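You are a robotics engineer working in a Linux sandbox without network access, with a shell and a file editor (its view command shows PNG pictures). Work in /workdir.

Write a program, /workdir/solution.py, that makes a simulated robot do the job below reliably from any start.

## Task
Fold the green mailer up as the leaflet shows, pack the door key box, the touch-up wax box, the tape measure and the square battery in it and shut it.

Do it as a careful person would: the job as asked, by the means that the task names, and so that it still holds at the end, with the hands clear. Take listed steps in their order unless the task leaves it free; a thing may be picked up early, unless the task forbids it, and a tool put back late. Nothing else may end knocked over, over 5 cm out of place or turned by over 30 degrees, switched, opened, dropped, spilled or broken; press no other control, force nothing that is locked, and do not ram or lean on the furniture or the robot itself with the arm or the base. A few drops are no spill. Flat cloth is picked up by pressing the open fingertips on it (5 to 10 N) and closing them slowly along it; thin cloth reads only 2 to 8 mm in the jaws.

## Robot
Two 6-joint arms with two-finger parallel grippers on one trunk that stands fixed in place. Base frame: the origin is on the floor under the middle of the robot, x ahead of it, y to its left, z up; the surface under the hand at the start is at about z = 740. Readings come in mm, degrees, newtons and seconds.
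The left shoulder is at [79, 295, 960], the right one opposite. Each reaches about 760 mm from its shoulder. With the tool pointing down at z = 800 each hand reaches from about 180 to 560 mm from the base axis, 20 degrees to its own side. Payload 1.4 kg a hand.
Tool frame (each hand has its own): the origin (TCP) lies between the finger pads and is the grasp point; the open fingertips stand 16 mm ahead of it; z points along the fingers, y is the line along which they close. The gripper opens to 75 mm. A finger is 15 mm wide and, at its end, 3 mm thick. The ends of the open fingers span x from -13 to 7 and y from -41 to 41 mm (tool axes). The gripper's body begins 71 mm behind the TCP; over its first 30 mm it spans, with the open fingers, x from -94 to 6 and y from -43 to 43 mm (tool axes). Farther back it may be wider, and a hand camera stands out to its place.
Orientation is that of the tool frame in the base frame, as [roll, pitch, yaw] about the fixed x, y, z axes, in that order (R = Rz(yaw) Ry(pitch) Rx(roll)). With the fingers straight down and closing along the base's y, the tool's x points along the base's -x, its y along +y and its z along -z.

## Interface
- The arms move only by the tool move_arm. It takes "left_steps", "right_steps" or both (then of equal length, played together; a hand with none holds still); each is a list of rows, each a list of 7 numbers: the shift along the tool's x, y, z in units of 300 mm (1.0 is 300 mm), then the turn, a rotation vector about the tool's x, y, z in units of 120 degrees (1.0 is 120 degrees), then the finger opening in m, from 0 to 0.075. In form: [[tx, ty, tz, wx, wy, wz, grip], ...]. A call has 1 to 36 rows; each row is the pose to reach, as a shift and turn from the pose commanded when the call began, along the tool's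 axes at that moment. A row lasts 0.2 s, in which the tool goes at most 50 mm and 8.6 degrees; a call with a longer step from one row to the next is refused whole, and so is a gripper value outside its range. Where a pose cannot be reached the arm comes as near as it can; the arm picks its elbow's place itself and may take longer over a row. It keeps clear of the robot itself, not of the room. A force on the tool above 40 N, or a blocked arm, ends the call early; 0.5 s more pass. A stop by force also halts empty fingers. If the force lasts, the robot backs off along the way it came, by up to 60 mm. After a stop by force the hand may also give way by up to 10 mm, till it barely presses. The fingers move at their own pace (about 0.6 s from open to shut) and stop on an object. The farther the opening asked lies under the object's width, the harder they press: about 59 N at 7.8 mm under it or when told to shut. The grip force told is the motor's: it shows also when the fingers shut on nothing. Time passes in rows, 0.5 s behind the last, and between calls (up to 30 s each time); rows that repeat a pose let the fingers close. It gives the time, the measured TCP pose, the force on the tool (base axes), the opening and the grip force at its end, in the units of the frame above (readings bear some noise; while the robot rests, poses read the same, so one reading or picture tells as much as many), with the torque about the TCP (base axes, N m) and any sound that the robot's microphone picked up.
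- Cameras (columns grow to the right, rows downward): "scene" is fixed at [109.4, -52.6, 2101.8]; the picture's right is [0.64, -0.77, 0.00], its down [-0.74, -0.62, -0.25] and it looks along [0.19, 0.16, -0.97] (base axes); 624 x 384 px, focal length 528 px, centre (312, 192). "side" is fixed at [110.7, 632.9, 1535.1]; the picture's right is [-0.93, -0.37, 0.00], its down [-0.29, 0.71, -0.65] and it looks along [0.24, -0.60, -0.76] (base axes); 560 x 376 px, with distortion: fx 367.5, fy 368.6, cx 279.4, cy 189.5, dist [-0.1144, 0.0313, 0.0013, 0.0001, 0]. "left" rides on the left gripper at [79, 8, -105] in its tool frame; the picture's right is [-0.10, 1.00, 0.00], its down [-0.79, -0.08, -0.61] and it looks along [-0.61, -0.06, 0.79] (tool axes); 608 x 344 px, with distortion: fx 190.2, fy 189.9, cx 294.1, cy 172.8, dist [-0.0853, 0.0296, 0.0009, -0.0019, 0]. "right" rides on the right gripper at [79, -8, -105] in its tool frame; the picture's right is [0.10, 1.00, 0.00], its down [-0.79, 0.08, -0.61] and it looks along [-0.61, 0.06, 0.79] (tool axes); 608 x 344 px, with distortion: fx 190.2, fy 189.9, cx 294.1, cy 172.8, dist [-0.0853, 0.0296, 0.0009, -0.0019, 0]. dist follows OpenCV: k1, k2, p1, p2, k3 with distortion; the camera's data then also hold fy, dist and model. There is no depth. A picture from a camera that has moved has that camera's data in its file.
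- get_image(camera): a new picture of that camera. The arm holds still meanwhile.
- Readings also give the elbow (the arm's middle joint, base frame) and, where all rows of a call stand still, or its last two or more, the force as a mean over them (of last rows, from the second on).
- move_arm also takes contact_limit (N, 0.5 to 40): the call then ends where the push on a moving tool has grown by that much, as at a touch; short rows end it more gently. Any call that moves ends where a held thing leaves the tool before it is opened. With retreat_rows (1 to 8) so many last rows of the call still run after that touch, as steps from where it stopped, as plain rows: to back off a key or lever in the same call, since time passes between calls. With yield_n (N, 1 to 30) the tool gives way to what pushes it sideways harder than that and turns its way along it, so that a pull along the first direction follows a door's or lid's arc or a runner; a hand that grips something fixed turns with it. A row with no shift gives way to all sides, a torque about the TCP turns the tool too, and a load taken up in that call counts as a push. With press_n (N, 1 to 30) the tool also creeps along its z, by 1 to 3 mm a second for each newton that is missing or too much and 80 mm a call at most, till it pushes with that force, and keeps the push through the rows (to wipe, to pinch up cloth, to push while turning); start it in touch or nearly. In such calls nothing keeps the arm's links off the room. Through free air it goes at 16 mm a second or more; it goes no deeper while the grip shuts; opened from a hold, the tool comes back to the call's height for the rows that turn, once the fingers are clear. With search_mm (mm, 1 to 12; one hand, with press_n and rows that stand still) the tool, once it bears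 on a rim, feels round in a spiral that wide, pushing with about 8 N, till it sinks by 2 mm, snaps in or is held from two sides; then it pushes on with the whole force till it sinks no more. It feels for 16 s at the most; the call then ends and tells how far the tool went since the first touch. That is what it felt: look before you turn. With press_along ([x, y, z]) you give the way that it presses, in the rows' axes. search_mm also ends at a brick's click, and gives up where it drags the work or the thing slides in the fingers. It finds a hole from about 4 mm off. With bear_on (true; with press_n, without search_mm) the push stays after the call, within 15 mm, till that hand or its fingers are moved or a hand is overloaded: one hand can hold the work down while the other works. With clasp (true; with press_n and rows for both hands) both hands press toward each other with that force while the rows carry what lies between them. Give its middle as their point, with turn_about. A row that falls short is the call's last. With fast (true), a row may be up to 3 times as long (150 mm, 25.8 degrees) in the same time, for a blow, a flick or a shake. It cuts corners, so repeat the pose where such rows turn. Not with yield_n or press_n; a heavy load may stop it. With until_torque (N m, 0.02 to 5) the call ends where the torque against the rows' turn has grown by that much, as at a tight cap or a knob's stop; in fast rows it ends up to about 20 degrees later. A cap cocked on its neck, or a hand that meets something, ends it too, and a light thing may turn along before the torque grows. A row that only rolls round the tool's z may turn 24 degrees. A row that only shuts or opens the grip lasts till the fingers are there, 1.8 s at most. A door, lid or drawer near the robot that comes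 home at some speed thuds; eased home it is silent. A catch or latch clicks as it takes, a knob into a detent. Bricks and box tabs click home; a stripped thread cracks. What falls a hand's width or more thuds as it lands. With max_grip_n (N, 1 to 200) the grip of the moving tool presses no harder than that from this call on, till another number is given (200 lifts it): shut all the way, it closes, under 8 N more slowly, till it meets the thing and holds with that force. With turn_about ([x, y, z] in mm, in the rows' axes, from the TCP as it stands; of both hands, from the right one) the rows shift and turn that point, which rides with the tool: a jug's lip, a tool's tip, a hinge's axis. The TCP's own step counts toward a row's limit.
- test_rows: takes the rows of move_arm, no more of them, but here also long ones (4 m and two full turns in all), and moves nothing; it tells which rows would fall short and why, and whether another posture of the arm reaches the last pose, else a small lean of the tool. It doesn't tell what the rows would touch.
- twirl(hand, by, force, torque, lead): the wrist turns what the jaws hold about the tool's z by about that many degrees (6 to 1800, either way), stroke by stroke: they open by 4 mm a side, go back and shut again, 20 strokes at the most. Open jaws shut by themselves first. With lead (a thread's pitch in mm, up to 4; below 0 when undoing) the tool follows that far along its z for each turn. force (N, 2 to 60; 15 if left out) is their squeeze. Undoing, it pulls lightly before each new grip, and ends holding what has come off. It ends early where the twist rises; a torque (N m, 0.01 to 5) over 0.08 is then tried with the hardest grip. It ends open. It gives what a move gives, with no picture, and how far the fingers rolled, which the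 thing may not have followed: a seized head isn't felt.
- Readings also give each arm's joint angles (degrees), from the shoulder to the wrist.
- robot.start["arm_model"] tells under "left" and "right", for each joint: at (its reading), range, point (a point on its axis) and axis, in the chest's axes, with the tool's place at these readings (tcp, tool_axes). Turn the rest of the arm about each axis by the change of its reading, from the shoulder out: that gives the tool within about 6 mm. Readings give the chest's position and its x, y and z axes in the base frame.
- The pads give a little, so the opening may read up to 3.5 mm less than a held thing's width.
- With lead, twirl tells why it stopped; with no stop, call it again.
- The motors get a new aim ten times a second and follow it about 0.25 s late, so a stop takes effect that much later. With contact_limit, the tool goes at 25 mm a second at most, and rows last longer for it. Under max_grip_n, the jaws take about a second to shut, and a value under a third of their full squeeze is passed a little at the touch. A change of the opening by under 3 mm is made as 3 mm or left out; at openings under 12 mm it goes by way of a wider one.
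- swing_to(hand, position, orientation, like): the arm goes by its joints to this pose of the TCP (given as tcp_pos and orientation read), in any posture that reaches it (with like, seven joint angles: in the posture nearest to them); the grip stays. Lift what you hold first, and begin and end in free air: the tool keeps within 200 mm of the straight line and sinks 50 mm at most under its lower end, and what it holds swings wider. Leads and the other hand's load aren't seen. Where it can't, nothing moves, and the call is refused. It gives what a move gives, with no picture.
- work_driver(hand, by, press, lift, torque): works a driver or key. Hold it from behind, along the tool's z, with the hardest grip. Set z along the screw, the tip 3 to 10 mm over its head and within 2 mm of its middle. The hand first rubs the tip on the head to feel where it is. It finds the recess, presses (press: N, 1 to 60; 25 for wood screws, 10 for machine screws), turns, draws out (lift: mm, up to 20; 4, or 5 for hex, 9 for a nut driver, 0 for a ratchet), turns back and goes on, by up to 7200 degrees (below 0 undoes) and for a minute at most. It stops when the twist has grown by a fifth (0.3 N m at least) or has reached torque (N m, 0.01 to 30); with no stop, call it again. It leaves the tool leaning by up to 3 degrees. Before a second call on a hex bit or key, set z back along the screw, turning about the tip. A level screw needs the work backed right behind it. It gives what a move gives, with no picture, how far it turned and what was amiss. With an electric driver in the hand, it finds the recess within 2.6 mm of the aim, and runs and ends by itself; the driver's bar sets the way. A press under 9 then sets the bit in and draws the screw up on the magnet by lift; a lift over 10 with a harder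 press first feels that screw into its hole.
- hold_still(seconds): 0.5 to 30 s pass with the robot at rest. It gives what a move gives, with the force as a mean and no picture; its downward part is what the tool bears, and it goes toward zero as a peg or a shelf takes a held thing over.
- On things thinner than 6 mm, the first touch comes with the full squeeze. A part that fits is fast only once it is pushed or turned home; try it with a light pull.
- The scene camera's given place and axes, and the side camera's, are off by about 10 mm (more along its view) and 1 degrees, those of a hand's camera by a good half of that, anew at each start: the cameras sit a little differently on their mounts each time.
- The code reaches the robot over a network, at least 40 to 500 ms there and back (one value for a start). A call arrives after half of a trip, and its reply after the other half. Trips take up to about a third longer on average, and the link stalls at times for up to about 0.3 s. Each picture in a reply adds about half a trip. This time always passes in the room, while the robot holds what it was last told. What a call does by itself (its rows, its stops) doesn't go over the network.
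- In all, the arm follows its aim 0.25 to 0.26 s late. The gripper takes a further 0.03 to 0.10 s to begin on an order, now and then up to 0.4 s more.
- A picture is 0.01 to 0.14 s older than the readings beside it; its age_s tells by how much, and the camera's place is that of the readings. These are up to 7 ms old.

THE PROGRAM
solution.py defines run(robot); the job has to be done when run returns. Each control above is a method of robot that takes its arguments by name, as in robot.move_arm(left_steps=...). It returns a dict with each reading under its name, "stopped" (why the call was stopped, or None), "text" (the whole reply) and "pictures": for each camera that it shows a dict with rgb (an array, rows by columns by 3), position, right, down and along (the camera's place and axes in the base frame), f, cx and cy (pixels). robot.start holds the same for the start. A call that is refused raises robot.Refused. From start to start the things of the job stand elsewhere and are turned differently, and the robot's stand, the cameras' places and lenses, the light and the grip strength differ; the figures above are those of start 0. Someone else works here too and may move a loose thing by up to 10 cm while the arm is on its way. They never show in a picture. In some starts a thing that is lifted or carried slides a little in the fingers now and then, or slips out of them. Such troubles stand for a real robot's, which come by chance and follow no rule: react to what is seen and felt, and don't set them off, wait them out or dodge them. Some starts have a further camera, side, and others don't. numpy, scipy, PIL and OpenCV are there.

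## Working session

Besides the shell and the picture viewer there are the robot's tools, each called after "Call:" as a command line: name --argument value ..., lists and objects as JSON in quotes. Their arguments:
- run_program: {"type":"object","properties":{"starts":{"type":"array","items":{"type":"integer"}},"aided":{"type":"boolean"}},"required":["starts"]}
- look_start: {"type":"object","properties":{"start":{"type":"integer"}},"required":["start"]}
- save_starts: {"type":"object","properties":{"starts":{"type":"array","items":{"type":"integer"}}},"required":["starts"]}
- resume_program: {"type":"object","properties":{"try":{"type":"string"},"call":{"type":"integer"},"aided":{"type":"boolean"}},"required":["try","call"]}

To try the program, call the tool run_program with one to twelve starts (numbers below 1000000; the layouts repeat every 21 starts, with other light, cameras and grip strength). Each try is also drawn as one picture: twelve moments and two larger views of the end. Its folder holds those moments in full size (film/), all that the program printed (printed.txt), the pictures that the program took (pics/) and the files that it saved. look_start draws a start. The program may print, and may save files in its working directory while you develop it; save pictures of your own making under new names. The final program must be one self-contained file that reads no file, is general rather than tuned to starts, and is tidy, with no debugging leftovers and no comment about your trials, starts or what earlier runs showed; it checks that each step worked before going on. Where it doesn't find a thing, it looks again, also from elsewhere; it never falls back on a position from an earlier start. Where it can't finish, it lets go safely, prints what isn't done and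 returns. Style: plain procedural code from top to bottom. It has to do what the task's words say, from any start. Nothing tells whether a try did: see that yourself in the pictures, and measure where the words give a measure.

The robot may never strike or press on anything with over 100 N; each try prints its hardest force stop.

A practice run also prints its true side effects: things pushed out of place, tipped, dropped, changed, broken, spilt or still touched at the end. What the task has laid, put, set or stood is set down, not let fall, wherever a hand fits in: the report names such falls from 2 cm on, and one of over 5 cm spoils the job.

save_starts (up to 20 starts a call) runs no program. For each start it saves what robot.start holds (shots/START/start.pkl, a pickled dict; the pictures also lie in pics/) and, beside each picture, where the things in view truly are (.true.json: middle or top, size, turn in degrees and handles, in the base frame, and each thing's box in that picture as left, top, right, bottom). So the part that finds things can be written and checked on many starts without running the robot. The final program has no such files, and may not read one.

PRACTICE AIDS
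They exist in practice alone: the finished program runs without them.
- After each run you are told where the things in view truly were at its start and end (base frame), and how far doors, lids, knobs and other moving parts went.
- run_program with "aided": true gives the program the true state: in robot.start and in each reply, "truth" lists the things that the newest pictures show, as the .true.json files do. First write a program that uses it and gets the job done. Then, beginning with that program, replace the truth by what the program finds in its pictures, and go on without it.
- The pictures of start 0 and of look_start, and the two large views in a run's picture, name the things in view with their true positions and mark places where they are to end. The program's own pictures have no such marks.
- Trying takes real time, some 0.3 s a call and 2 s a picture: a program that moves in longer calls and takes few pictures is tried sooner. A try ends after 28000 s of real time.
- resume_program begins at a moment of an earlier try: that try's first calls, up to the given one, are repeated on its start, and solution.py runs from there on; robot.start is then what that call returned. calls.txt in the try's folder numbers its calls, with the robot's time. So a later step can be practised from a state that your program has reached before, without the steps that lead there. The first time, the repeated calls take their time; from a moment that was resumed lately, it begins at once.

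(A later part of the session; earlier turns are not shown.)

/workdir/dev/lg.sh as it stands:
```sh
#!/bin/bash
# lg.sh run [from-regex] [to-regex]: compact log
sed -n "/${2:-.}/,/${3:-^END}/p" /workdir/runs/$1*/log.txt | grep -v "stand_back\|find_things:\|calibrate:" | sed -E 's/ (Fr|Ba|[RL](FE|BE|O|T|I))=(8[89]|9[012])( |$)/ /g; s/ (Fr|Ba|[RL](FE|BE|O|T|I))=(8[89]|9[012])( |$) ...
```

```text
truly, parts that move: green mailer left front ear turns from 90 (shut) to 0 (open) degrees: -0 at the start, -4.8 to 172 on the way, 87.6 at the end; green mailer front wall turns from 90 (shut) to 0 (open) degrees: 0 at the start, 0 to 138.2 on the way, 82.7 at the end; green mailer right front ear turns from 90 (shut) to 0 (open) degrees: -0 at the start, -4.8 to 172 on the way, 89.4 at the end; green mailer right wall top turns from 90 (shut) to 0 (open) degrees: 0 at the start, 0 to 79.1 on the way, 43.7 at the end; green mailer right inner wall turns from 90 (shut) to 0 (open) degrees: 0 at the start, -0.1 to 114.5 on the way, 65.7 at the end; green mailer right outer wall turns from 90 (shut) to 0 (open) degrees: -0 at the start, -0.1 to 90.7 on the way, 51.9 at the end; green mailer left outer wall turns from 90 (shut) to 0 (open) degrees: -0 at the start, -0.1 to 1.9 on the way, 0.3 at the end; green mailer left wall top turns from 90 (shut) to 0 (open) degrees: 0 at the start, -0.1 to 0 on the way, -0 at the end
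Trouble with putting the square battery aside: stopped in row 1 (right hand): the held thing left the tool; the commanded pose is now the measured one.
Not done: closing the right side wall failed. The mailer is not packed and shut.

start 9: the program ran to its end; ended at 1047 s after 517 calls; force stops 0; side effects: none; picture: runs/050_start9/film.png
truly, at the start (base frame, mm): green mailer middle [424.0, -58.0, 741.0], turned 35.0 degrees; door key box middle [543.0, 412.0, 748.0], turned -77.0 degrees; green mailer inside top [421.0, -55.0, 743.0], turned 35.0 degrees; touch-up wax box middle [569.0, 267.0, 748.0], turned 32.0 degrees; tape measure middle [447.0, -402.0, 748.0], turned 131.0 degrees; square battery middle [380.0, -259.0, 748.0], turned -107.0 degrees; green mailer right lid wing middle [410.0, 133.0, 741.0], turned to 0.0 degrees (shut 90.0, open 0.0); green mailer tuck flap middle [285.0, 140.0, 741.0], turned to -0.0 degrees (shut 90.0, open 0.0); green mailer lid middle [330.0, 77.0, 741.0], turned to -0.0 degrees (shut 90.0, open 0.0); green mailer right back ear middle [466.0, 71.0, 741.0], turned to 0.0 degrees (shut 90.0, open 0.0); green mailer left wall top middle [301.0, -144.0, 741.0], turned to 0.0 degrees (shut 90.0, open 0.0); green mailer left inner wall middle [274.0, -162.0, 741.0], turned to 0.0 degrees (shut 90.0, open 0.0); green mailer left outer wall middle [327.0, -126.0, 741.0], turned to -0.0 degrees (shut 90.0, open 0.0); green mailer back wall middle [376.0, 10.0, 741.0], turned to -0.0 degrees (shut 90.0, open 0.0); green mailer left front ear middle [381.0, -188.0, 741.0], turned to -0.0 degrees (shut 90.0, open 0.0); green mailer left lid wing middle [249.0, 21.0, 741.0], turned to 0.0 degrees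 (shut 90.0, open 0.0)
truly, at the end (base frame, mm): green mailer middle [385.0, 3.0, 741.0], turned -92.0 degrees; door key box middle [394.0, 53.0, 751.0], turned -3.0 degrees; green mailer inside top [389.0, 3.0, 743.0], turned -92.0 degrees; touch-up wax box middle [400.0, 7.0, 751.0], turned -3.0 degrees; tape measure middle [403.0, -45.0, 751.0], turned 178.0 degrees; square battery middle [362.0, -42.0, 751.0], turned -93.0 degrees; green mailer right wall top middle [382.0, -82.0, 800.0], turned to 80.0 degrees (shut 90.0, open 0.0); green mailer left wall top middle [388.0, 89.0, 800.0], turned to 84.6 degrees (shut 90.0, open 0.0); green mailer right outer wall middle [382.0, -85.0, 771.0], turned to 89.6 degrees (shut 90.0, open 0.0); green mailer right inner wall middle [382.0, -78.0, 772.0], turned to 99.1 degrees (shut 90.0, open 0.0); green mailer right lid wing middle [383.0, -72.0, 776.0], turned to 94.0 degrees (shut 90.0, open 0.0); green mailer right back ear middle [412.0, -83.0, 769.0], turned to 89.5 degrees (shut 90.0, open 0.0); green mailer left outer wall middle [388.0, 92.0, 771.0], turned to 89.5 degrees (shut 90.0, open 0.0); green mailer right front ear middle [352.0, -81.0, 769.0], turned to 89.5 degrees (shut 90.0, open 0.0); green mailer left lid wing middle [388.0, 79.0, 776.0], turned to 93.1 degrees (shut 90.0, open 0.0); green mailer left inner wall middle [388.0, 85.0, 772.0], turned to 94.6 degrees (shut 90.0, open 0.0)
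truly, parts that move: green mailer right lid wing turns from 90 (shut) to 0 (open) degrees: 0 at the start, 0 to 168.5 on the way, 94 at the end; green mailer tuck flap turns from 90 (shut) to 0 (open) degrees: -0 at the start, -1.1 to 133.5 on the way, 88.1 at the end; green mailer lid turns from 90 (shut) to 0 (open) degrees: -0 at the start, -14 to 91.5 on the way, 91.5 at the end; green mailer right back ear turns from 90 (shut) to 0 (open) degrees: 0 at the start, -8.4 to 154.7 on the way, 89.5 at the end; green mailer left wall top turns from 90 (shut) to 0 (open) degrees: 0 at the start, -0.1 to 98.6 on the way, 84.6 at the end; green mailer left inner wall turns from 90 (shut) to 0 (open) degrees: 0 at the start, 0 to 105 on the way, 94.6 at the end; green mailer left outer wall turns from 90 (shut) to 0 (open) degrees: -0 at the start, -0 to 90.6 on the way, 89.5 at the end; green mailer back wall turns from 90 (shut) to 0 (open) degrees: -0 at the start, -0.1 to 140.2 on the way, 91.1 at the end
The mailer is folded, packed and shut.

start 20: the program ran to its end; ended at 1218 s after 540 calls; force stops 0; side effects: none; picture: runs/050_start20/film.png
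truly, at the start (base frame, mm): green mailer middle [321.0, 58.0, 741.0], turned 23.0 degrees; door key box middle [461.0, 366.0, 748.0], turned 31.0 degrees; green mailer inside top [320.0, 62.0, 743.0], turned 23.0 degrees; touch-up wax box middle [230.0, 424.0, 748.0], turned -126.0 degrees; tape measure middle [523.0, -140.0, 748.0], turned -144.0 degrees; square battery middle [187.0, -117.0, 748.0], turned 64.0 degrees; green mailer right lid wing middle [349.0, 248.0, 741.0], turned to 0.0 degrees (shut 90.0, open 0.0); green mailer tuck flap middle [229.0, 282.0, 741.0], turned to -0.0 degrees (shut 90.0, open 0.0); green mailer lid middle [258.0, 210.0, 741.0], turned to -0.0 degrees (shut 90.0, open 0.0); green mailer left front ear middle [252.0, -59.0, 741.0], turned to -0.0 degrees (shut 90.0, open 0.0); green mailer left outer wall middle [213.0, 13.0, 741.0], turned to -0.0 degrees (shut 90.0, open 0.0); green mailer front wall middle [353.0, -18.0, 741.0], turned to 0.0 degrees (shut 90.0, open 0.0); green mailer left wall top middle [183.0, 1.0, 741.0], turned to -0.0 degrees (shut 90.0, open 0.0); green mailer left inner wall middle [154.0, -12.0, 741.0], turned to 0.0 degrees (shut 90.0, open 0.0); green mailer back wall middle [290.0, 135.0, 741.0], turned to -0.0 degrees (shut 90.0, open 0.0); green mailer right back ear middle [391.0, 175.0, 741.0], turned to 0.0 degrees (shut 90.0, open 0.0)
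truly, at the end (base frame, mm): green mailer middle [406.0, 3.0, 741.0], turned -91.0 degrees; door key box middle [415.0, 51.0, 751.0], turned -3.0 degrees; green mailer inside top [410.0, 3.0, 743.0], turned -91.0 degrees; touch-up wax box middle [418.0, 6.0, 751.0], turned 178.0 degrees; tape measure middle [427.0, -45.0, 751.0], turned -92.0 degrees; square battery middle [389.0, -44.0, 751.0], turned -90.0 degrees; green mailer left wall top middle [407.0, 88.0, 800.0], turned to 88.5 degrees (shut 90.0, open 0.0); green mailer right wall top middle [404.0, -82.0, 800.0], turned to 78.2 degrees (shut 90.0, open 0.0); green mailer left outer wall middle [407.0, 91.0, 771.0], turned to 89.5 degrees (shut 90.0, open 0.0); green mailer left lid wing middle [408.0, 78.0, 776.0], turned to 95.5 degrees (shut 90.0, open 0.0); green mailer right outer wall middle [404.0, -86.0, 771.0], turned to 89.6 degrees (shut 90.0, open 0.0); green mailer left front ear middle [377.0, 88.0, 769.0], turned to 89.5 degrees (shut 90.0, open 0.0); green mailer left inner wall middle [407.0, 84.0, 771.0], turned to 90.8 degrees (shut 90.0, open 0.0); green mailer right inner wall middle [404.0, -79.0, 772.0], turned to 100.9 degrees (shut 90.0, open 0.0); green mailer left back ear middle [437.0, 87.0, 769.0], turned to 89.5 degrees (shut 90.0, open 0.0); green mailer right lid wing middle [405.0, -73.0, 776.0], turned to 93.8 degrees (shut 90.0, open 0.0)
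truly, parts that move: green mailer right lid wing turns from 90 (shut) to 0 (open) degrees: 0 at the start, 0 to 167 on the way, 93.8 at the end; green mailer tuck flap turns from 90 (shut) to 0 (open) degrees: -0 at the start, -0 to 137.7 on the way, 88.2 at the end; green mailer lid turns from 90 (shut) to 0 (open) degrees: -0 at the start, -15.3 to 91.4 on the way, 91.4 at the end; green mailer left front ear turns from 90 (shut) to 0 (open) degrees: -0 at the start, -3.9 to 172 on the way, 89.5 at the end; green mailer left outer wall turns from 90 (shut) to 0 (open) degrees: -0 at the start, -0 to 90.5 on the way, 89.5 at the end; green mailer front wall turns from 90 (shut) to 0 (open) degrees: 0 at the start, 0 to 137.6 on the way, 89.3 at the end; green mailer left wall top turns from 90 (shut) to 0 (open) degrees: -0 at the start, -0.1 to 99.1 on the way, 88.5 at the end; green mailer left inner wall turns from 90 (shut) to 0 (open) degrees: 0 at the start, 0 to 106.4 on the way, 90.8 at the end
Trouble with putting the tape measure aside: the tape measure slipped out of the fingers.
The mailer is folded, packed and shut.

start 2: the program ran to its end; ended at 1255 s after 587 calls; force stops 0; side effects: none; picture: runs/050_start2/film.png
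truly, at the start (base frame, mm): green mailer middle [460.0, 10.0, 741.0], turned -78.0 degrees; door key box middle [363.0, 311.0, 748.0], turned 59.0 degrees; green mailer inside top [463.0, 11.0, 743.0], turned -78.0 degrees; touch-up wax box middle [527.0, 296.0, 748.0], turned 35.0 degrees; tape measure middle [610.0, -193.0, 748.0], turned 87.0 degrees; square battery middle [387.0, -222.0, 748.0], turned -152.0 degrees; green mailer left inner wall middle [421.0, 188.0, 741.0], turned to 0.0 degrees (shut 90.0, open 0.0); green mailer left wall top middle [428.0, 156.0, 741.0], turned to 0.0 degrees (shut 90.0, open 0.0); green mailer left front ear middle [357.0, 99.0, 741.0], turned to -0.0 degrees (shut 90.0, open 0.0); green mailer right front ear middle [403.0, -113.0, 741.0], turned to -0.0 degrees (shut 90.0, open 0.0); green mailer left outer wall middle [435.0, 125.0, 741.0], turned to -0.0 degrees (shut 90.0, open 0.0); green mailer front wall middle [379.0, -7.0, 741.0], turned to 0.0 degrees (shut 90.0, open 0.0); green mailer right outer wall middle [484.0, -105.0, 741.0], turned to -0.0 degrees (shut 90.0, open 0.0); green mailer left back ear middle [517.0, 133.0, 741.0], turned to 0.0 degrees (shut 90.0, open 0.0); green mailer right wall top middle [491.0, -137.0, 741.0], turned to 0.0 degrees (shut 90.0, open 0.0); green mailer right inner wall middle [498.0, -168.0, 741.0], turned to 0.0 degrees (shut 90.0, open 0.0)
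truly, at the end (base frame, mm): green mailer middle [383.0, 5.0, 741.0], turned -91.0 degrees; door key box middle [388.0, 57.0, 751.0], turned -4.0 degrees; green mailer inside top [387.0, 5.0, 743.0], turned -91.0 degrees; touch-up wax box middle [388.0, 12.0, 751.0], turned -3.0 degrees; green mailer left wall top middle [385.0, 90.0, 800.0], turned to 89.0 degrees (shut 90.0, open 0.0); green mailer right wall top middle [381.0, -80.0, 800.0], turned to 75.6 degrees (shut 90.0, open 0.0); green mailer left outer wall middle [385.0, 93.0, 771.0], turned to 89.5 degrees (shut 90.0, open 0.0); green mailer left lid wing middle [386.0, 81.0, 776.0], turned to 92.4 degrees (shut 90.0, open 0.0); green mailer right outer wall middle [381.0, -84.0, 771.0], turned to 89.7 degrees (shut 90.0, open 0.0); green mailer left inner wall middle [385.0, 86.0, 771.0], turned to 90.3 degrees (shut 90.0, open 0.0); green mailer left front ear middle [354.0, 91.0, 769.0], turned to 89.5 degrees (shut 90.0, open 0.0); green mailer left back ear middle [415.0, 89.0, 769.0], turned to 89.5 degrees (shut 90.0, open 0.0); green mailer right inner wall middle [381.0, -77.0, 773.0], turned to 103.4 degrees (shut 90.0, open 0.0); green mailer lid middle [383.0, 5.0, 797.0], turned to 91.5 degrees (shut 90.0, open 0.0); green mailer front wall middle [329.0, 6.0, 770.0], turned to 89.3 degrees (shut 90.0, open 0.0); green mailer tuck flap middle [332.0, 6.0, 769.0], turned to 88.1 degrees (shut 90.0, open 0.0)
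truly, parts that move: green mailer left inner wall turns from 90 (shut) to 0 (open) degrees: 0 at the start, 0 to 108.3 on the way, 90.3 at the end; green mailer left wall top turns from 90 (shut) to 0 (open) degrees: 0 at the start, 0 to 99.5 on the way, 89 at the end; green mailer left front ear turns from 90 (shut) to 0 (open) degrees: -0 at the start, -4.4 to 172 on the way, 89.5 at the end; green mailer right front ear turns from 90 (shut) to 0 (open) degrees: -0 at the start, -4.4 to 172 on the way, 89.5 at the end; green mailer left outer wall turns from 90 (shut) to 0 (open) degrees: -0 at the start, -0.5 to 90.7 on the way, 89.5 at the end; green mailer front wall turns from 90 (shut) to 0 (open) degrees: 0 at the start, 0 to 137.9 on the way, 89.3 at the end; green mailer right outer wall turns from 90 (shut) to 0 (open) degrees: -0 at the start, -0.1 to 90.7 on the way, 89.7 at the end; green mailer left back ear turns from 90 (shut) to 0 (open) degrees: 0 at the start, -1.2 to 155 on the way, 89.5 at the end
The mailer is folded, packed and shut.

start 5: the program ran to its end; ended at 872 s after 431 calls; force stops 0; side effects: none; picture: runs/050_start5/film.png
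truly, at the start (base frame, mm): green mailer middle [459.0, 2.0, 741.0], turned -113.0 degrees; door key box middle [462.0, 392.0, 748.0], turned -3.0 degrees; green mailer inside top [463.0, 1.0, 743.0], turned -113.0 degrees; touch-up wax box middle [582.0, 304.0, 748.0], turned 98.0 degrees; tape measure middle [521.0, -241.0, 748.0], turned -108.0 degrees; square battery middle [354.0, -264.0, 748.0], turned -130.0 degrees; green mailer left front ear middle [426.0, 134.0, 741.0], turned to -0.0 degrees (shut 90.0, open 0.0); green mailer front wall middle [383.0, 34.0, 741.0], turned to 0.0 degrees (shut 90.0, open 0.0); green mailer right front ear middle [342.0, -66.0, 741.0], turned to -0.0 degrees (shut 90.0, open 0.0); green mailer left outer wall middle [505.0, 111.0, 741.0], turned to -0.0 degrees (shut 90.0, open 0.0); green mailer right inner wall middle [389.0, -165.0, 741.0], turned to 0.0 degrees (shut 90.0, open 0.0); green mailer right wall top middle [401.0, -136.0, 741.0], turned to 0.0 degrees (shut 90.0, open 0.0); green mailer right outer wall middle [414.0, -106.0, 741.0], turned to -0.0 degrees (shut 90.0, open 0.0); green mailer left wall top middle [517.0, 140.0, 741.0], turned to 0.0 degrees (shut 90.0, open 0.0); green mailer left inner wall middle [530.0, 170.0, 741.0], turned to 0.0 degrees (shut 90.0, open 0.0); green mailer right back ear middle [492.0, -129.0, 741.0], turned to 0.0 degrees (shut 90.0, open 0.0)
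truly, at the end (base frame, mm): green mailer middle [381.0, 10.0, 741.0], turned -89.0 degrees; door key box middle [462.0, 392.0, 748.0], turned -3.0 degrees; green mailer inside top [385.0, 10.0, 743.0], turned -89.0 degrees; touch-up wax box middle [364.0, 350.0, 748.0], turned -165.0 degrees; tape measure middle [498.0, -342.0, 748.0], turned -88.0 degrees; square battery middle [359.0, -342.0, 748.0], turned -180.0 degrees; green mailer right inner wall middle [385.0, -120.0, 813.0], turned to 57.3 degrees (shut 90.0, open 0.0); green mailer left lid wing middle [465.0, 110.0, 848.0], turned to 0.4 degrees (shut 90.0, open 0.0); green mailer right lid wing middle [470.0, -86.0, 848.0], turned to 1.0 degrees (shut 90.0, open 0.0); green mailer right wall top middle [385.0, -124.0, 783.0], turned to 2.4 degrees (shut 90.0, open 0.0); green mailer left inner wall middle [377.0, 191.0, 751.0], turned to 0.5 degrees (shut 90.0, open 0.0); green mailer left wall top middle [378.0, 160.0, 747.0], turned to 0.7 degrees (shut 90.0, open 0.0); green mailer right outer wall middle [384.0, -100.0, 761.0], turned to 41.8 degrees (shut 90.0, open 0.0); green mailer left back ear middle [418.0, 97.0, 774.0], turned to 87.3 degrees (shut 90.0, open 0.0); green mailer right back ear middle [422.0, -77.0, 774.0], turned to 83.0 degrees (shut 90.0, open 0.0); green mailer tuck flap middle [493.0, 13.0, 920.0], turned to 0.1 degrees (shut 90.0, open 0.0)
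truly, parts that move: green mailer left front ear turns from 90 (shut) to 0 (open) degrees: -0 at the start, -5.8 to 172 on the way, 82.5 at the end; green mailer front wall turns from 90 (shut) to 0 (open) degrees: 0 at the start, 0 to 138.8 on the way, 83 at the end; green mailer right front ear turns from 90 (shut) to 0 (open) degrees: -0 at the start, -5.8 to 172 on the way, 92.7 at the end; green mailer left outer wall turns from 90 (shut) to 0 (open) degrees: -0 at the start, -0 to 18.7 on the way, 5.4 at the end; green mailer right inner wall turns from 90 (shut) to 0 (open) degrees: 0 at the start, 0 to 126.5 on the way, 57.3 at the end; green mailer right wall top turns from 90 (shut) to 0 (open) degrees: 0 at the start, -12.3 to 75.3 on the way, 2.4 at the end; green mailer right outer wall turns from 90 (shut) to 0 (open) degrees: -0 at the start, -0.4 to 90.7 on the way, 41.8 at the end; green mailer left wall top turns from 90 (shut) to 0 (open) degrees: 0 at the start, 0 to 0.7 on the way, 0.7 at the end
Not done: closing the right side wall failed. The mailer is not packed and shut.

start 6: the program ran to its end; ended at 1055 s after 533 calls; force stops 0; side effects: none; picture: runs/050_start6/film.png
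truly, at the start (base frame, mm): green mailer middle [351.0, 86.0, 741.0], turned -110.0 degrees; door key box middle [261.0, 443.0, 748.0], turned -162.0 degrees; green mailer inside top [355.0, 84.0, 743.0], turned -110.0 degrees; touch-up wax box middle [522.0, 284.0, 748.0], turned 150.0 degrees; tape measure middle [242.0, -227.0, 748.0], turned -148.0 degrees; square battery middle [316.0, -196.0, 748.0], turned 42.0 degrees; green mailer right wall top middle [299.0, -55.0, 741.0], turned to 0.0 degrees (shut 90.0, open 0.0); green mailer right outer wall middle [310.0, -24.0, 741.0], turned to -0.0 degrees (shut 90.0, open 0.0); green mailer left front ear middle [312.0, 216.0, 741.0], turned to -0.0 degrees (shut 90.0, open 0.0); green mailer right front ear middle [237.0, 12.0, 741.0], turned to -0.0 degrees (shut 90.0, open 0.0); green mailer right inner wall middle [288.0, -85.0, 741.0], turned to 0.0 degrees (shut 90.0, open 0.0); green mailer left wall top middle [403.0, 226.0, 741.0], turned to 0.0 degrees (shut 90.0, open 0.0); green mailer left outer wall middle [392.0, 196.0, 741.0], turned to -0.0 degrees (shut 90.0, open 0.0); green mailer left inner wall middle [414.0, 256.0, 741.0], turned to 0.0 degrees (shut 90.0, open 0.0); green mailer right back ear middle [390.0, -44.0, 741.0], turned to 0.0 degrees (shut 90.0, open 0.0); green mailer front wall middle [273.0, 114.0, 741.0], turned to 0.0 degrees (shut 90.0, open 0.0)
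truly, at the end (base frame, mm): green mailer middle [399.0, -6.0, 741.0], turned -91.0 degrees; door key box middle [404.0, 46.0, 751.0], turned 178.0 degrees; green mailer inside top [403.0, -6.0, 743.0], turned -91.0 degrees; touch-up wax box middle [404.0, 2.0, 751.0], turned 178.0 degrees; tape measure middle [421.0, -52.0, 751.0], turned -3.0 degrees; square battery middle [378.0, -51.0, 751.0], turned 88.0 degrees; green mailer right wall top middle [397.0, -91.0, 800.0], turned to 75.9 degrees (shut 90.0, open 0.0); green mailer left wall top middle [401.0, 79.0, 800.0], turned to 89.0 degrees (shut 90.0, open 0.0); green mailer right outer wall middle [397.0, -94.0, 771.0], turned to 89.7 degrees (shut 90.0, open 0.0); green mailer right inner wall middle [397.0, -87.0, 773.0], turned to 103.1 degrees (shut 90.0, open 0.0); green mailer right lid wing middle [398.0, -81.0, 777.0], turned to 96.1 degrees (shut 90.0, open 0.0); green mailer right front ear middle [366.0, -90.0, 769.0], turned to 89.5 degrees (shut 90.0, open 0.0); green mailer left outer wall middle [401.0, 82.0, 771.0], turned to 89.5 degrees (shut 90.0, open 0.0); green mailer right back ear middle [427.0, -92.0, 769.0], turned to 89.5 degrees (shut 90.0, open 0.0); green mailer left lid wing middle [402.0, 71.0, 777.0], turned to 90.1 degrees (shut 90.0, open 0.0); green mailer left front ear middle [371.0, 80.0, 769.0], turned to 89.5 degrees (shut 90.0, open 0.0)
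truly, parts that move: green mailer right wall top turns from 90 (shut) to 0 (open) degrees: 0 at the start, -0.1 to 79.5 on the way, 75.9 at the end; green mailer right outer wall turns from 90 (shut) to 0 (open) degrees: -0 at the start, -0 to 90.7 on the way, 89.7 at the end; green mailer left front ear turns from 90 (shut) to 0 (open) degrees: -0 at the start, -3.2 to 172 on the way, 89.5 at the end; green mailer right front ear turns from 90 (shut) to 0 (open) degrees: -0 at the start, -3.2 to 172 on the way, 89.5 at the end; green mailer right inner wall turns from 90 (shut) to 0 (open) degrees: 0 at the start, 0 to 107.5 on the way, 103.1 at the end; green mailer left wall top turns from 90 (shut) to 0 (open) degrees: 0 at the start, -0.1 to 99.1 on the way, 89 at the end; green mailer left outer wall turns from 90 (shut) to 0 (open) degrees: -0 at the start, -0 to 90.6 on the way, 89.5 at the end; green mailer left inner wall turns from 90 (shut) to 0 (open) degrees: 0 at the start, 0 to 102.6 on the way, 90.3 at the end
The mailer is folded, packed and shut.

start 10: the program ran to its end; ended at 1086 s after 541 calls; force stops 0; side effects: none; picture: runs/050_start10/film.png
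truly, at the start (base frame, mm): green mailer middle [418.0, 6.0, 741.0], turned -52.0 degrees; door key box middle [394.0, 274.0, 748.0], turned -7.0 degrees; green mailer inside top [421.0, 8.0, 743.0], turned -52.0 degrees; touch-up wax box middle [287.0, 257.0, 748.0], turned -134.0 degrees; tape measure middle [425.0, -226.0, 748.0], turned 115.0 degrees; square battery middle [402.0, -461.0, 748.0], turned 39.0 degrees; green mailer left wall top middle [326.0, 124.0, 741.0], turned to 0.0 degrees (shut 90.0, open 0.0); green mailer left inner wall middle [306.0, 149.0, 741.0], turned to 0.0 degrees (shut 90.0, open 0.0); green mailer left outer wall middle [346.0, 99.0, 741.0], turned to -0.0 degrees (shut 90.0, open 0.0); green mailer left front ear middle [287.0, 42.0, 741.0], turned to -0.0 degrees (shut 90.0, open 0.0); green mailer left back ear middle [416.0, 142.0, 741.0], turned to 0.0 degrees (shut 90.0, open 0.0); green mailer front wall middle [352.0, -45.0, 741.0], turned to 0.0 degrees (shut 90.0, open 0.0); green mailer back wall middle [484.0, 57.0, 741.0], turned to -0.0 degrees (shut 90.0, open 0.0); green mailer left lid wing middle [488.0, 185.0, 741.0], turned to 0.0 degrees (shut 90.0, open 0.0); green mailer lid middle [548.0, 107.0, 741.0], turned to -0.0 degrees (shut 90.0, open 0.0); green mailer right front ear middle [420.0, -130.0, 741.0], turned to -0.0 degrees (shut 90.0, open 0.0)
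truly, at the end (base frame, mm): green mailer middle [384.0, 0.0, 741.0], turned -92.0 degrees; door key box middle [390.0, 54.0, 751.0], turned -4.0 degrees; green mailer inside top [388.0, 0.0, 743.0], turned -92.0 degrees; touch-up wax box middle [401.0, 9.0, 751.0], turned 178.0 degrees; tape measure middle [404.0, -49.0, 751.0], turned -180.0 degrees; green mailer right wall top middle [381.0, -85.0, 800.0], turned to 75.4 degrees (shut 90.0, open 0.0); green mailer left wall top middle [386.0, 85.0, 800.0], turned to 89.0 degrees (shut 90.0, open 0.0); green mailer right outer wall middle [381.0, -88.0, 771.0], turned to 89.7 degrees (shut 90.0, open 0.0); green mailer right inner wall middle [381.0, -81.0, 773.0], turned to 103.6 degrees (shut 90.0, open 0.0); green mailer right lid wing middle [382.0, -75.0, 776.0], turned to 94.4 degrees (shut 90.0, open 0.0); green mailer right back ear middle [411.0, -86.0, 769.0], turned to 89.5 degrees (shut 90.0, open 0.0); green mailer left outer wall middle [386.0, 89.0, 771.0], turned to 89.5 degrees (shut 90.0, open 0.0); green mailer right front ear middle [351.0, -84.0, 769.0], turned to 89.5 degrees (shut 90.0, open 0.0); green mailer left lid wing middle [386.0, 77.0, 776.0], turned to 90.0 degrees (shut 90.0, open 0.0); green mailer left inner wall middle [386.0, 82.0, 771.0], turned to 90.3 degrees (shut 90.0, open 0.0); green mailer left front ear middle [355.0, 86.0, 769.0], turned to 89.5 degrees (shut 90.0, open 0.0)
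truly, parts that move: green mailer left wall top turns from 90 (shut) to 0 (open) degrees: 0 at the start, -0.1 to 99 on the way, 89 at the end; green mailer left inner wall turns from 90 (shut) to 0 (open) degrees: 0 at the start, -0.1 to 102.8 on the way, 90.3 at the end; green mailer left outer wall turns from 90 (shut) to 0 (open) degrees: -0 at the start, -0 to 90.5 on the way, 89.5 at the end; green mailer left front ear turns from 90 (shut) to 0 (open) degrees: -0 at the start, -3.6 to 172 on the way, 89.5 at the end; green mailer left back ear turns from 90 (shut) to 0 (open) degrees: 0 at the start, -1.1 to 154.7 on the way, 89.5 at the end; green mailer front wall turns from 90 (shut) to 0 (open) degrees: 0 at the start, 0 to 137.4 on the way, 89.3 at the end; green mailer back wall turns from 90 (shut) to 0 (open) degrees: -0 at the start, -0.2 to 139.6 on the way, 91.2 at the end; green mailer left lid wing turns from 90 (shut) to 0 (open) degrees: 0 at the start, 0 to 163.8 on the way, 90 at the end
Trouble with putting the door key box aside: the door key box is no longer where it was.
The mailer is folded, packed and shut.

start 13: the program ran to its end; ended at 1198 s after 583 calls; force stops 0; side effects: none; picture: runs/050_start13/film.png
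truly, at the start (base frame, mm): green mailer middle [422.0, -1.0, 741.0], turned -81.0 degrees; door key box middle [590.0, 307.0, 748.0], turned 7.0 degrees; green mailer inside top [426.0, -1.0, 743.0], turned -81.0 degrees; touch-up wax box middle [395.0, 419.0, 748.0], turned -72.0 degrees; tape measure middle [575.0, -184.0, 748.0], turned 52.0 degrees; square battery middle [389.0, -312.0, 748.0], turned 158.0 degrees; green mailer right front ear middle [358.0, -121.0, 741.0], turned to -0.0 degrees (shut 90.0, open 0.0); green mailer right wall top middle [445.0, -150.0, 741.0], turned to 0.0 degrees (shut 90.0, open 0.0); green mailer right outer wall middle [440.0, -118.0, 741.0], turned to -0.0 degrees (shut 90.0, open 0.0); green mailer right inner wall middle [450.0, -181.0, 741.0], turned to 0.0 degrees (shut 90.0, open 0.0); green mailer front wall middle [341.0, -14.0, 741.0], turned to 0.0 degrees (shut 90.0, open 0.0); green mailer right back ear middle [519.0, -97.0, 741.0], turned to 0.0 degrees (shut 90.0, open 0.0); green mailer back wall middle [505.0, 11.0, 741.0], turned to -0.0 degrees (shut 90.0, open 0.0); green mailer right lid wing middle [600.0, -74.0, 741.0], turned to 0.0 degrees (shut 90.0, open 0.0); green mailer left front ear middle [325.0, 94.0, 741.0], turned to -0.0 degrees (shut 90.0, open 0.0); green mailer left outer wall middle [405.0, 115.0, 741.0], turned to -0.0 degrees (shut 90.0, open 0.0)
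truly, at the end (base frame, mm): green mailer middle [373.0, -3.0, 741.0], turned -92.0 degrees; door key box middle [377.0, 51.0, 751.0], turned -5.0 degrees; green mailer inside top [377.0, -3.0, 743.0], turned -92.0 degrees; tape measure middle [393.0, -49.0, 751.0], turned 91.0 degrees; square battery middle [353.0, -49.0, 751.0], turned -91.0 degrees; green mailer right wall top middle [370.0, -88.0, 800.0], turned to 80.0 degrees (shut 90.0, open 0.0); green mailer left wall top middle [377.0, 82.0, 800.0], turned to 86.5 degrees (shut 90.0, open 0.0); green mailer right outer wall middle [369.0, -92.0, 771.0], turned to 89.6 degrees (shut 90.0, open 0.0); green mailer right back ear middle [399.0, -89.0, 769.0], turned to 89.5 degrees (shut 90.0, open 0.0); green mailer right lid wing middle [371.0, -80.0, 776.0], turned to 91.7 degrees (shut 90.0, open 0.0); green mailer right inner wall middle [370.0, -85.0, 772.0], turned to 99.2 degrees (shut 90.0, open 0.0); green mailer left outer wall middle [377.0, 85.0, 771.0], turned to 89.5 degrees (shut 90.0, open 0.0); green mailer left lid wing middle [377.0, 74.0, 776.0], turned to 89.0 degrees (shut 90.0, open 0.0); green mailer left inner wall middle [376.0, 78.0, 771.0], turned to 92.8 degrees (shut 90.0, open 0.0); green mailer left back ear middle [406.0, 81.0, 769.0], turned to 89.5 degrees (shut 90.0, open 0.0); green mailer right front ear middle [339.0, -87.0, 769.0], turned to 89.5 degrees (shut 90.0, open 0.0)
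truly, parts that move: green mailer right front ear turns from 90 (shut) to 0 (open) degrees: -0 at the start, -4.5 to 172 on the way, 89.5 at the end; green mailer right wall top turns from 90 (shut) to 0 (open) degrees: 0 at the start, 0 to 82.9 on the way, 80 at the end; green mailer right outer wall turns from 90 (shut) to 0 (open) degrees: -0 at the start, -0.1 to 90.7 on the way, 89.6 at the end; green mailer right inner wall turns from 90 (shut) to 0 (open) degrees: 0 at the start, 0 to 108.7 on the way, 99.2 at the end; green mailer front wall turns from 90 (shut) to 0 (open) degrees: 0 at the start, 0 to 138 on the way, 89.4 at the end; green mailer right back ear turns from 90 (shut) to 0 (open) degrees: 0 at the start, -8.2 to 154.5 on the way, 89.5 at the end; green mailer back wall turns from 90 (shut) to 0 (open) degrees: -0 at the start, -0.1 to 140.1 on the way, 91.1 at the end; green mailer right lid wing turns from 90 (shut) to 0 (open) degrees: 0 at the start, 0 to 163.6 on the way, 91.7 at the end
Trouble with packing the door key box: the door key box is no longer where it was.
The mailer is folded, packed and shut.

start 14: the program ran to its end; ended at 903 s after 402 calls; force stops 0; side effects: none; picture: runs/050_start14/film.png
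truly, at the start (base frame, mm): green mailer middle [372.0, -69.0, 741.0], turned -37.0 degrees; door key box middle [304.0, 406.0, 748.0], turned 119.0 degrees; green mailer inside top [374.0, -66.0, 743.0], turned -37.0 degrees; touch-up wax box middle [393.0, 282.0, 748.0], turned 103.0 degrees; tape measure middle [393.0, -274.0, 748.0], turned 43.0 degrees; square battery middle [248.0, -255.0, 748.0], turned -36.0 degrees; green mailer right front ear middle [409.0, -200.0, 741.0], turned to -0.0 degrees (shut 90.0, open 0.0); green mailer front wall middle [322.0, -135.0, 741.0], turned to 0.0 degrees (shut 90.0, open 0.0); green mailer right outer wall middle [465.0, -140.0, 741.0], turned to -0.0 degrees (shut 90.0, open 0.0); green mailer right wall top middle [491.0, -160.0, 741.0], turned to 0.0 degrees (shut 90.0, open 0.0); green mailer right inner wall middle [516.0, -179.0, 741.0], turned to 0.0 degrees (shut 90.0, open 0.0); green mailer left back ear middle [334.0, 61.0, 741.0], turned to 0.0 degrees (shut 90.0, open 0.0); green mailer left lid wing middle [393.0, 122.0, 741.0], turned to 0.0 degrees (shut 90.0, open 0.0); green mailer left front ear middle [236.0, -69.0, 741.0], turned to -0.0 degrees (shut 90.0, open 0.0); green mailer left inner wall middle [227.0, 40.0, 741.0], turned to 0.0 degrees (shut 90.0, open 0.0); green mailer left wall top middle [252.0, 21.0, 741.0], turned to 0.0 degrees (shut 90.0, open 0.0)
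truly, at the end (base frame, mm): green mailer middle [387.0, 24.0, 741.0], turned -87.0 degrees; door key box middle [304.0, 406.0, 748.0], turned 119.0 degrees; green mailer inside top [391.0, 25.0, 743.0], turned -87.0 degrees; touch-up wax box middle [400.0, 334.0, 748.0], turned 179.0 degrees; tape measure middle [386.0, -355.0, 748.0], turned 86.0 degrees; square battery middle [485.0, -355.0, 748.0], turned -2.0 degrees; green mailer left lid wing middle [465.0, 127.0, 849.0], turned to 0.1 degrees (shut 90.0, open 0.0); green mailer tuck flap middle [491.0, 30.0, 923.0], turned to 0.2 degrees (shut 90.0, open 0.0); green mailer right lid wing middle [476.0, -69.0, 848.0], turned to -1.4 degrees (shut 90.0, open 0.0); green mailer right wall top middle [394.0, -100.0, 790.0], turned to 42.9 degrees (shut 90.0, open 0.0); green mailer left back ear middle [421.0, 112.0, 774.0], turned to 87.6 degrees (shut 90.0, open 0.0); green mailer left inner wall middle [377.0, 206.0, 742.0], turned to 0.0 degrees (shut 90.0, open 0.0); green mailer right inner wall middle [392.0, -73.0, 802.0], turned to 67.7 degrees (shut 90.0, open 0.0); green mailer left front ear middle [348.0, 110.0, 772.0], turned to 82.9 degrees (shut 90.0, open 0.0); green mailer lid middle [470.0, 29.0, 848.0], turned to -0.5 degrees (shut 90.0, open 0.0); green mailer left wall top middle [379.0, 174.0, 742.0], turned to 0.0 degrees (shut 90.0, open 0.0)
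truly, parts that move: green mailer right front ear turns from 90 (shut) to 0 (open) degrees: -0 at the start, -5.9 to 172 on the way, 89.5 at the end; green mailer front wall turns from 90 (shut) to 0 (open) degrees: 0 at the start, 0 to 138.9 on the way, 82.9 at the end; green mailer right outer wall turns from 90 (shut) to 0 (open) degrees: -0 at the start, -0.1 to 91.1 on the way, 51.1 at the end; green mailer right wall top turns from 90 (shut) to 0 (open) degrees: 0 at the start, 0 to 78.2 on the way, 42.9 at the end; green mailer right inner wall turns from 90 (shut) to 0 (open) degrees: 0 at the start, 0 to 116.1 on the way, 67.7 at the end; green mailer left back ear turns from 90 (shut) to 0 (open) degrees: 0 at the start, -1.2 to 154.5 on the way, 87.6 at the end; green mailer left lid wing turns from 90 (shut) to 0 (open) degrees: 0 at the start, 0 to 0.2 on the way, 0.1 at the end; green mailer left front ear turns from 90 (shut) to 0 (open) degrees: -0 at the start, -5.9 to 172 on the way, 82.9 at the end
Trouble with putting the touch-up wax box aside: the touch-up wax box slipped out of the fingers.
Not done: closing the right side wall failed. The mailer is not packed and shut.

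start 16: the program ran to its end; ended at 1191 s after 528 calls; force stops 0; side effects: none; picture: runs/050_start16/film.png
truly, at the start (base frame, mm): green mailer middle [402.0, 67.0, 741.0], turned -73.0 degrees; door key box middle [484.0, 395.0, 748.0], turned 10.0 degrees; green mailer inside top [406.0, 69.0, 743.0], turned -73.0 degrees; touch-up wax box middle [351.0, 350.0, 748.0], turned -82.0 degrees; tape measure middle [345.0, -231.0, 748.0], turned -127.0 degrees; square battery middle [559.0, -150.0, 748.0], turned 26.0 degrees; green mailer left inner wall middle [350.0, 241.0, 741.0], turned to 0.0 degrees (shut 90.0, open 0.0); green mailer left wall top middle [359.0, 211.0, 741.0], turned to 0.0 degrees (shut 90.0, open 0.0); green mailer left outer wall middle [368.0, 180.0, 741.0], turned to -0.0 degrees (shut 90.0, open 0.0); green mailer right front ear middle [356.0, -60.0, 741.0], turned to -0.0 degrees (shut 90.0, open 0.0); green mailer front wall middle [323.0, 43.0, 741.0], turned to 0.0 degrees (shut 90.0, open 0.0); green mailer left back ear middle [449.0, 195.0, 741.0], turned to 0.0 degrees (shut 90.0, open 0.0); green mailer left front ear middle [293.0, 148.0, 741.0], turned to -0.0 degrees (shut 90.0, open 0.0); green mailer right outer wall middle [437.0, -45.0, 741.0], turned to -0.0 degrees (shut 90.0, open 0.0); green mailer left lid wing middle [532.0, 209.0, 741.0], turned to 0.0 degrees (shut 90.0, open 0.0); green mailer right wall top middle [446.0, -76.0, 741.0], turned to 0.0 degrees (shut 90.0, open 0.0)
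truly, at the end (base frame, mm): green mailer middle [401.0, 10.0, 741.0], turned -88.0 degrees; door key box middle [404.0, 61.0, 751.0], turned 1.0 degrees; green mailer inside top [405.0, 10.0, 743.0], turned -88.0 degrees; touch-up wax box middle [407.0, 15.0, 751.0], turned -179.0 degrees; tape measure middle [427.0, -39.0, 751.0], turned 2.0 degrees; square battery middle [381.0, -35.0, 751.0], turned 90.0 degrees; green mailer right wall top middle [405.0, -75.0, 800.0], turned to 75.6 degrees (shut 90.0, open 0.0); green mailer left wall top middle [398.0, 95.0, 800.0], turned to 89.3 degrees (shut 90.0, open 0.0); green mailer right outer wall middle [405.0, -78.0, 771.0], turned to 89.7 degrees (shut 90.0, open 0.0); green mailer left outer wall middle [398.0, 98.0, 771.0], turned to 89.5 degrees (shut 90.0, open 0.0); green mailer right inner wall middle [405.0, -71.0, 773.0], turned to 103.5 degrees (shut 90.0, open 0.0); green mailer right lid wing middle [405.0, -66.0, 776.0], turned to 92.9 degrees (shut 90.0, open 0.0); green mailer right front ear middle [374.0, -76.0, 769.0], turned to 89.5 degrees (shut 90.0, open 0.0); green mailer left lid wing middle [399.0, 86.0, 776.0], turned to 92.9 degrees (shut 90.0, open 0.0); green mailer left inner wall middle [398.0, 91.0, 771.0], turned to 90.0 degrees (shut 90.0, open 0.0); green mailer left back ear middle [428.0, 96.0, 769.0], turned to 89.5 degrees (shut 90.0, open 0.0)
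truly, parts that move: green mailer left inner wall turns from 90 (shut) to 0 (open) degrees: 0 at the start, 0 to 100.4 on the way, 90 at the end; green mailer left wall top turns from 90 (shut) to 0 (open) degrees: 0 at the start, -0.1 to 98 on the way, 89.3 at the end; green mailer left outer wall turns from 90 (shut) to 0 (open) degrees: -0 at the start, -0 to 90.5 on the way, 89.5 at the end; green mailer right front ear turns from 90 (shut) to 0 (open) degrees: -0 at the start, -3.3 to 169.3 on the way, 89.5 at the end; green mailer front wall turns from 90 (shut) to 0 (open) degrees: 0 at the start, 0 to 137.2 on the way, 89.3 at the end; green mailer left back ear turns from 90 (shut) to 0 (open) degrees: 0 at the start, -1.1 to 158.9 on the way, 89.5 at the end; green mailer left front ear turns from 90 (shut) to 0 (open) degrees: -0 at the start, -3.3 to 172 on the way, 89.5 at the end; green mailer right outer wall turns from 90 (shut) to 0 (open) degrees: -0 at the start, -0 to 90.9 on the way, 89.7 at the end
Trouble with putting the square battery aside: the fingers missed the square battery.
The mailer is folded, packed and shut.
```

```bash
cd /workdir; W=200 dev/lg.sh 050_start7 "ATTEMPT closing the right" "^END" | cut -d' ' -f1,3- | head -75
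```

```text
ATTEMPT the right side wall call 291 t667
292 roll:3 r(201,-9,110) w0 F(-1,0,2) box(402,3,-88) Fr=83 Ba=62 RFE=99 LFE=99 
293 right_back_wall:3 r(74,84,38) w0 F(1,0,3) box(402,3,-88) Fr=83 Ba=65 LFE=99 
294 right_back_wall:4 r(75,56,36) w0 F(1,8,-4) box(401,2,-89)^3/2 Fr=85 RFE=99 LFE=99 
295 right_back_wall:5 r(75,88,40) w0 F(-1,-4,4) box(401,2,-89) Fr=83 Ba=80 LFE=99 
296 right_back_wall:6 r(198,-1,51) w0 F(2,5,-3) box(401,2,-89) Fr=83 Ba=80 LFE=99 
297 get_under_flap:4 l(-42,-54,67) w2 F(0,-1,-2) r(241,-28,27) w0 F(-1,1,2) box(401,2,-88)^15/15 Fr=73 Ba=76 RFE=99 LFE=99 
298 get_under_flap:5 r(201,-28,5) w0 F(2,-1,2) box(399,6,-88)^15/14 Fr=75 Ba=75 RFE=99 LFE=99 
299 get_under_flap:6 l(-51,-58,36) w2 F(-2,0,16) r(166,-13,42) w0 F(9,5,-1) box(401,11,-88) RFE=99 LFE=99 RO=19 RT=12 RI=10
301 crease_wall_top:4 r(65,-5,62) w0 F(0,-2,13) box(401,12,-87) RFE=99 LFE=99 RBE=103 RT=73 RI=12
302 crease_wall_top:5 r(150,-3,64) w0 F(-3,-5,3) box(402,12,-87) RFE=99 LFE=99 RO=51 RT=40
303 right_back_wall:3 r(73,86,39) w0 F(1,0,4) box(402,12,-87) Ba=75 LFE=99 RO=51 RT=40
304 right_back_wall:4 r(76,59,36) w0 F(1,9,-2) box(399,11,-89)^3/3 Fr=93 RFE=99 LFE=99 RO=51 RT=40
305 right_back_wall:5 r(76,87,39) w0 F(0,-6,3) box(399,11,-89) Ba=78 LFE=99 RO=51 RT=40
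306 right_back_wall:6 r(199,-3,52) w0 F(3,5,-3) box(399,11,-89) Ba=78 RFE=99 LFE=99 RO=51 RT=40
307 roll_side_wall:2 r(160,-15,60) w0 F(2,6,-3) box(399,11,-89) RFE=99 LFE=99 RO=51 RT=40
308 roll_side_wall:6 r(112,-11,82) w40 F(2,6,-3) box(399,11,-89) RFE=99 LFE=99 RO=62 RT=40
309 roll_side_wall:6 r(84,-13,67) w66 F(1,2,2) box(399,11,-88) RFE=99 LFE=99 RO=75 RT=54 RI=4
310 roll_side_wall:6 r(64,-11,51) w72 F(0,4,-2) box(399,11,-88) RFE=99 LFE=99 RO=86 RT=68 RI=7
311 roll_side_wall:6 r(60,-7,46) w64 F(0,4,-2) box(399,11,-88) RFE=99 LFE=99 RBE=98 RT=72 RI=15
312 roll_side_wall:6 r(59,-3,42) w54 F(1,-2,-1) box(399,11,-88) RFE=99 LFE=99 RBE=99 RT=74 RI=30
313 roll_side_wall:6 r(64,-2,36) w43 F(1,-4,2) box(400,11,-88) Ba=79 RFE=99 LFE=99 RT=70 RI=59
314 roll_side_wall:6 r(68,-2,33) w28 F(3,-5,4) box(400,11,-88) Ba=79 RFE=93 LFE=99 RT=68 RI=82
315 roll_side_wall:6 r(72,-2,31) w18/3 F(3,-4,3) box(400,11,-88) LFE=99 RT=65 RI=99
316 roll_side_wall:6 r(74,-2,30) w11/9 F(3,-4,3) box(400,11,-88) LFE=99 RT=65 RI=111
317 seat_side_wall:5 r(75,-2,38) w18 F(-6,4,-3) box(400,11,-88) LFE=99 RT=60 RI=103
318 seat_side_wall:6 r(77,-2,38) w10 F(-6,3,0) box(400,11,-88) LFE=99 RT=64 RI=114
319 seat_side_wall:8 r(77,-5,35) w10 F(10,-4,8) box(401,9,-88) LFE=99 RT=67 RI=113
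320 seat_side_wall:8 r(78,-4,34) w13 F(11,-4,9) box(401,9,-87) LFE=99 RT=68 RI=112
321 seat_side_wall:9 r(79,-6,33) w21 F(-6,4,-2) box(401,9,-87) LFE=99 RT=63 RI=108
322 seat_side_wall:5 r(77,-6,47) w18 F(-6,4,-2) box(401,9,-87) LFE=99 RT=60 RI=97
323 seat_side_wall:6 r(79,-6,46) w10 F(-6,3,-2) box(401,9,-87) LFE=99 RT=64 RI=113
324 seat_side_wall:8 r(78,-9,43) w10 F(6,-5,7) box(401,9,-87) LFE=99 RT=71 RI=109
325 seat_side_wall:8 r(78,-9,43) w12 F(9,-4,9) box(401,9,-87) LFE=99 RT=77 RI=104
326 seat_side_wall:9 r(78,-8,44) w20 F(-6,3,0) box(401,9,-87) LFE=99 RT=62 RI=101
327 seat_side_wall:5 r(78,-6,53) w18 F(-6,5,-2) box(401,9,-87) LFE=99 RT=59 
328 seat_side_wall:6 r(80,-6,52) w9 F(-4,2,1) box(401,9,-87) LFE=99 RT=62 RI=113
329 seat_side_wall:8 r(78,-9,50) w9 F(7,-5,8) box(401,9,-87) LFE=99 RT=68 RI=112
330 seat_side_wall:8 r(78,-9,49) w11 F(8,-4,9) box(401,9,-87) LFE=99 RT=72 RI=108
331 seat_side_wall:9 r(78,-7,50) w20 F(-6,4,-1) box(401,9,-87) LFE=99 RT=59 RI=97
332 seat_side_wall:5 r(78,-6,50) w17 F(-5,5,-2) box(401,9,-87) LFE=99 RT=60 RI=95
333 seat_side_wall:6 r(80,-6,49) w9 F(-6,2,-1) box(402,8,-87) LFE=99 RT=65 RI=112
334 seat_side_wall:8 r(78,-9,47) w10 F(7,-6,8) box(402,8,-87) LFE=99 RT=74 RI=107
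335 seat_side_wall:8 r(78,-9,46) w12 F(7,-5,8) box(402,8,-87) LFE=99 RT=79 RI=101
336 seat_side_wall:9 r(78,-8,46) w20 F(-5,3,-2) box(402,8,-87) LFE=99 RT=62 RI=99
337 seat_side_wall:10 r(79,-7,47) w24 F(-5,4,-2) box(402,8,-87) LFE=99 RT=60 RI=96
338 seat_side_wall:11 r(103,-12,103) w30 F(-4,3,-1) box(402,8,-87) LFE=99 RBE=86 RO=52 RT=44 RI=67
SURVEY (404,10,-88) err [ 2.1  2.2 -0.6] Fr=86/89 Ba=80/80 RFE=96/89 LFE=95/99 RBE=85 LBE=94/89 RO=50 RT=59 RI=79 cpu 1.2
342 roll:3 r(203,-9,108) w0 F(-1,0,2) box(402,8,-87) Ba=80 LFE=99 RT=44 RI=67
343 right_back_wall:3 r(71,84,36) w0 F(1,0,3) box(402,8,-87) Ba=80 LFE=99 RBE=86 RO=52 RT=44 RI=67
344 right_back_wall:4 r(74,56,35) w0 F(1,8,-3) box(399,7,-89)^4/4 Ba=82 LFE=99 RBE=86 RO=52 RT=44 RI=67
345 right_back_wall:5 r(74,88,40) w0 F(0,-6,4) box(399,7,-89) Ba=80 LFE=99 RBE=86 RO=52 RT=44 RI=67
346 right_back_wall:6 r(200,-5,50) w0 F(2,4,-4) box(399,7,-89) Ba=80 LFE=99 RBE=86 RO=52 RT=44 RI=67
348 crease_wall_top:4 r(65,-9,64) w0 F(4,-5,16) box(399,7,-89) LFE=99 RBE=93 RO=53 RT=53 RI=64
349 crease_wall_top:5 r(149,-4,63) w0 F(-2,-5,4) box(399,7,-89) LFE=99 RO=52 RT=44 RI=67
350 right_back_wall:3 r(73,84,38) w0 F(1,-2,4) box(399,7,-89) Ba=80 LFE=99 RO=52 RT=44 RI=67
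351 right_back_wall:4 r(73,55,34) w0 F(0,8,-4) box(398,6,-89)^4/4 Ba=83 LFE=99 RO=52 RT=44 RI=67
352 right_back_wall:5 r(74,89,41) w0 F(0,-5,4) box(398,6,-89) Ba=80 LFE=99 RO=52 RI=67
353 right_back_wall:6 r(197,-3,51) w0 F(2,6,-3) box(398,6,-89) Ba=80 LFE=99 RO=52 RT=44 RI=67
354 roll_side_wall:2 r(161,-15,59) w0 F(2,5,-4) box(398,6,-89) LFE=99 RO=52 RT=44 RI=67
355 roll_side_wall:6 r(112,-12,81) w40 F(1,5,-4) box(398,6,-89) LFE=99 RO=52 RT=44 RI=67
356 roll_side_wall:6 r(80,-7,91) w66 F(4,0,10) box(399,6,-89) LFE=99 RBE=132 RO=64 RT=53 RI=65
357 roll_side_wall:6 r(55,-1,92) w71 F(5,0,10) box(399,6,-89) LFE=99 RBE=150 RO=70 RT=56 RI=60
358 roll_side_wall:6 r(47,1,85) w63 F(7,-3,14) box(399,6,-89) LFE=99 RBE=147 RO=70 RT=54 RI=63
359 roll_side_wall:6 r(45,11,79) w52 F(7,-4,9) box(404,10,-86) LFE=99 RBE=129 RO=68 RT=54 RI=64
360 roll_side_wall:6 r(56,30,72) w41 F(9,-6,14) box(407,13,-84) Ba=86 LFE=99 RBE=94 RO=62 RT=51 RI=67
361 roll_side_wall:6 r(57,29,66) w28 F(3,-5,12) box(407,13,-84) Ba=86 LFE=99 RBE=101 RO=64 RT=50 RI=68
362 roll_side_wall:6 r(60,29,64) w18 F(4,-5,12) box(407,13,-84) Ba=87 LFE=99 RBE=106 RO=65 RT=50 RI=69
363 roll_side_wall:6 r(61,30,62) w12 F(3,-4,12) box(407,13,-84) Ba=87 LFE=99 RBE=108 RO=66 RT=49 RI=69
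364 seat_side_wall:5 r(64,31,66) w18 F(-5,5,4) box(407,13,-84) Ba=86 LFE=99 RBE=96 RO=63 RT=49 RI=69
365 seat_side_wall:6 r(69,29,63) w0 F(-1,1,7) box(407,13,-84) LFE=99 RBE=104 RO=66 RT=48 RI=69
366 seat_side_wall:8 r(67,26,61) w0 F(3,-2,13) box(407,13,-84) Ba=87 Li=-4 LFE=99 RBE=103 RO=66 RT=48 RI=70
367 seat_side_wall:8 r(66,26,61) w0 F(3,-2,14) box(407,13,-84) Ba=87 Li=-5 LFE=99 RBE=103 RO=66 RT=47 RI=71
368 seat_side_wall:9 r(75,29,64) w20 F(-4,4,5) box(407,13,-84) LFE=99 RBE=108 RO=69 RT=46 RI=72
369 seat_side_wall:5 r(84,24,65) w17 F(-3,6,2) box(406,12,-84) LFE=98 RBE=84 RO=58 RT=48 RI=71
```

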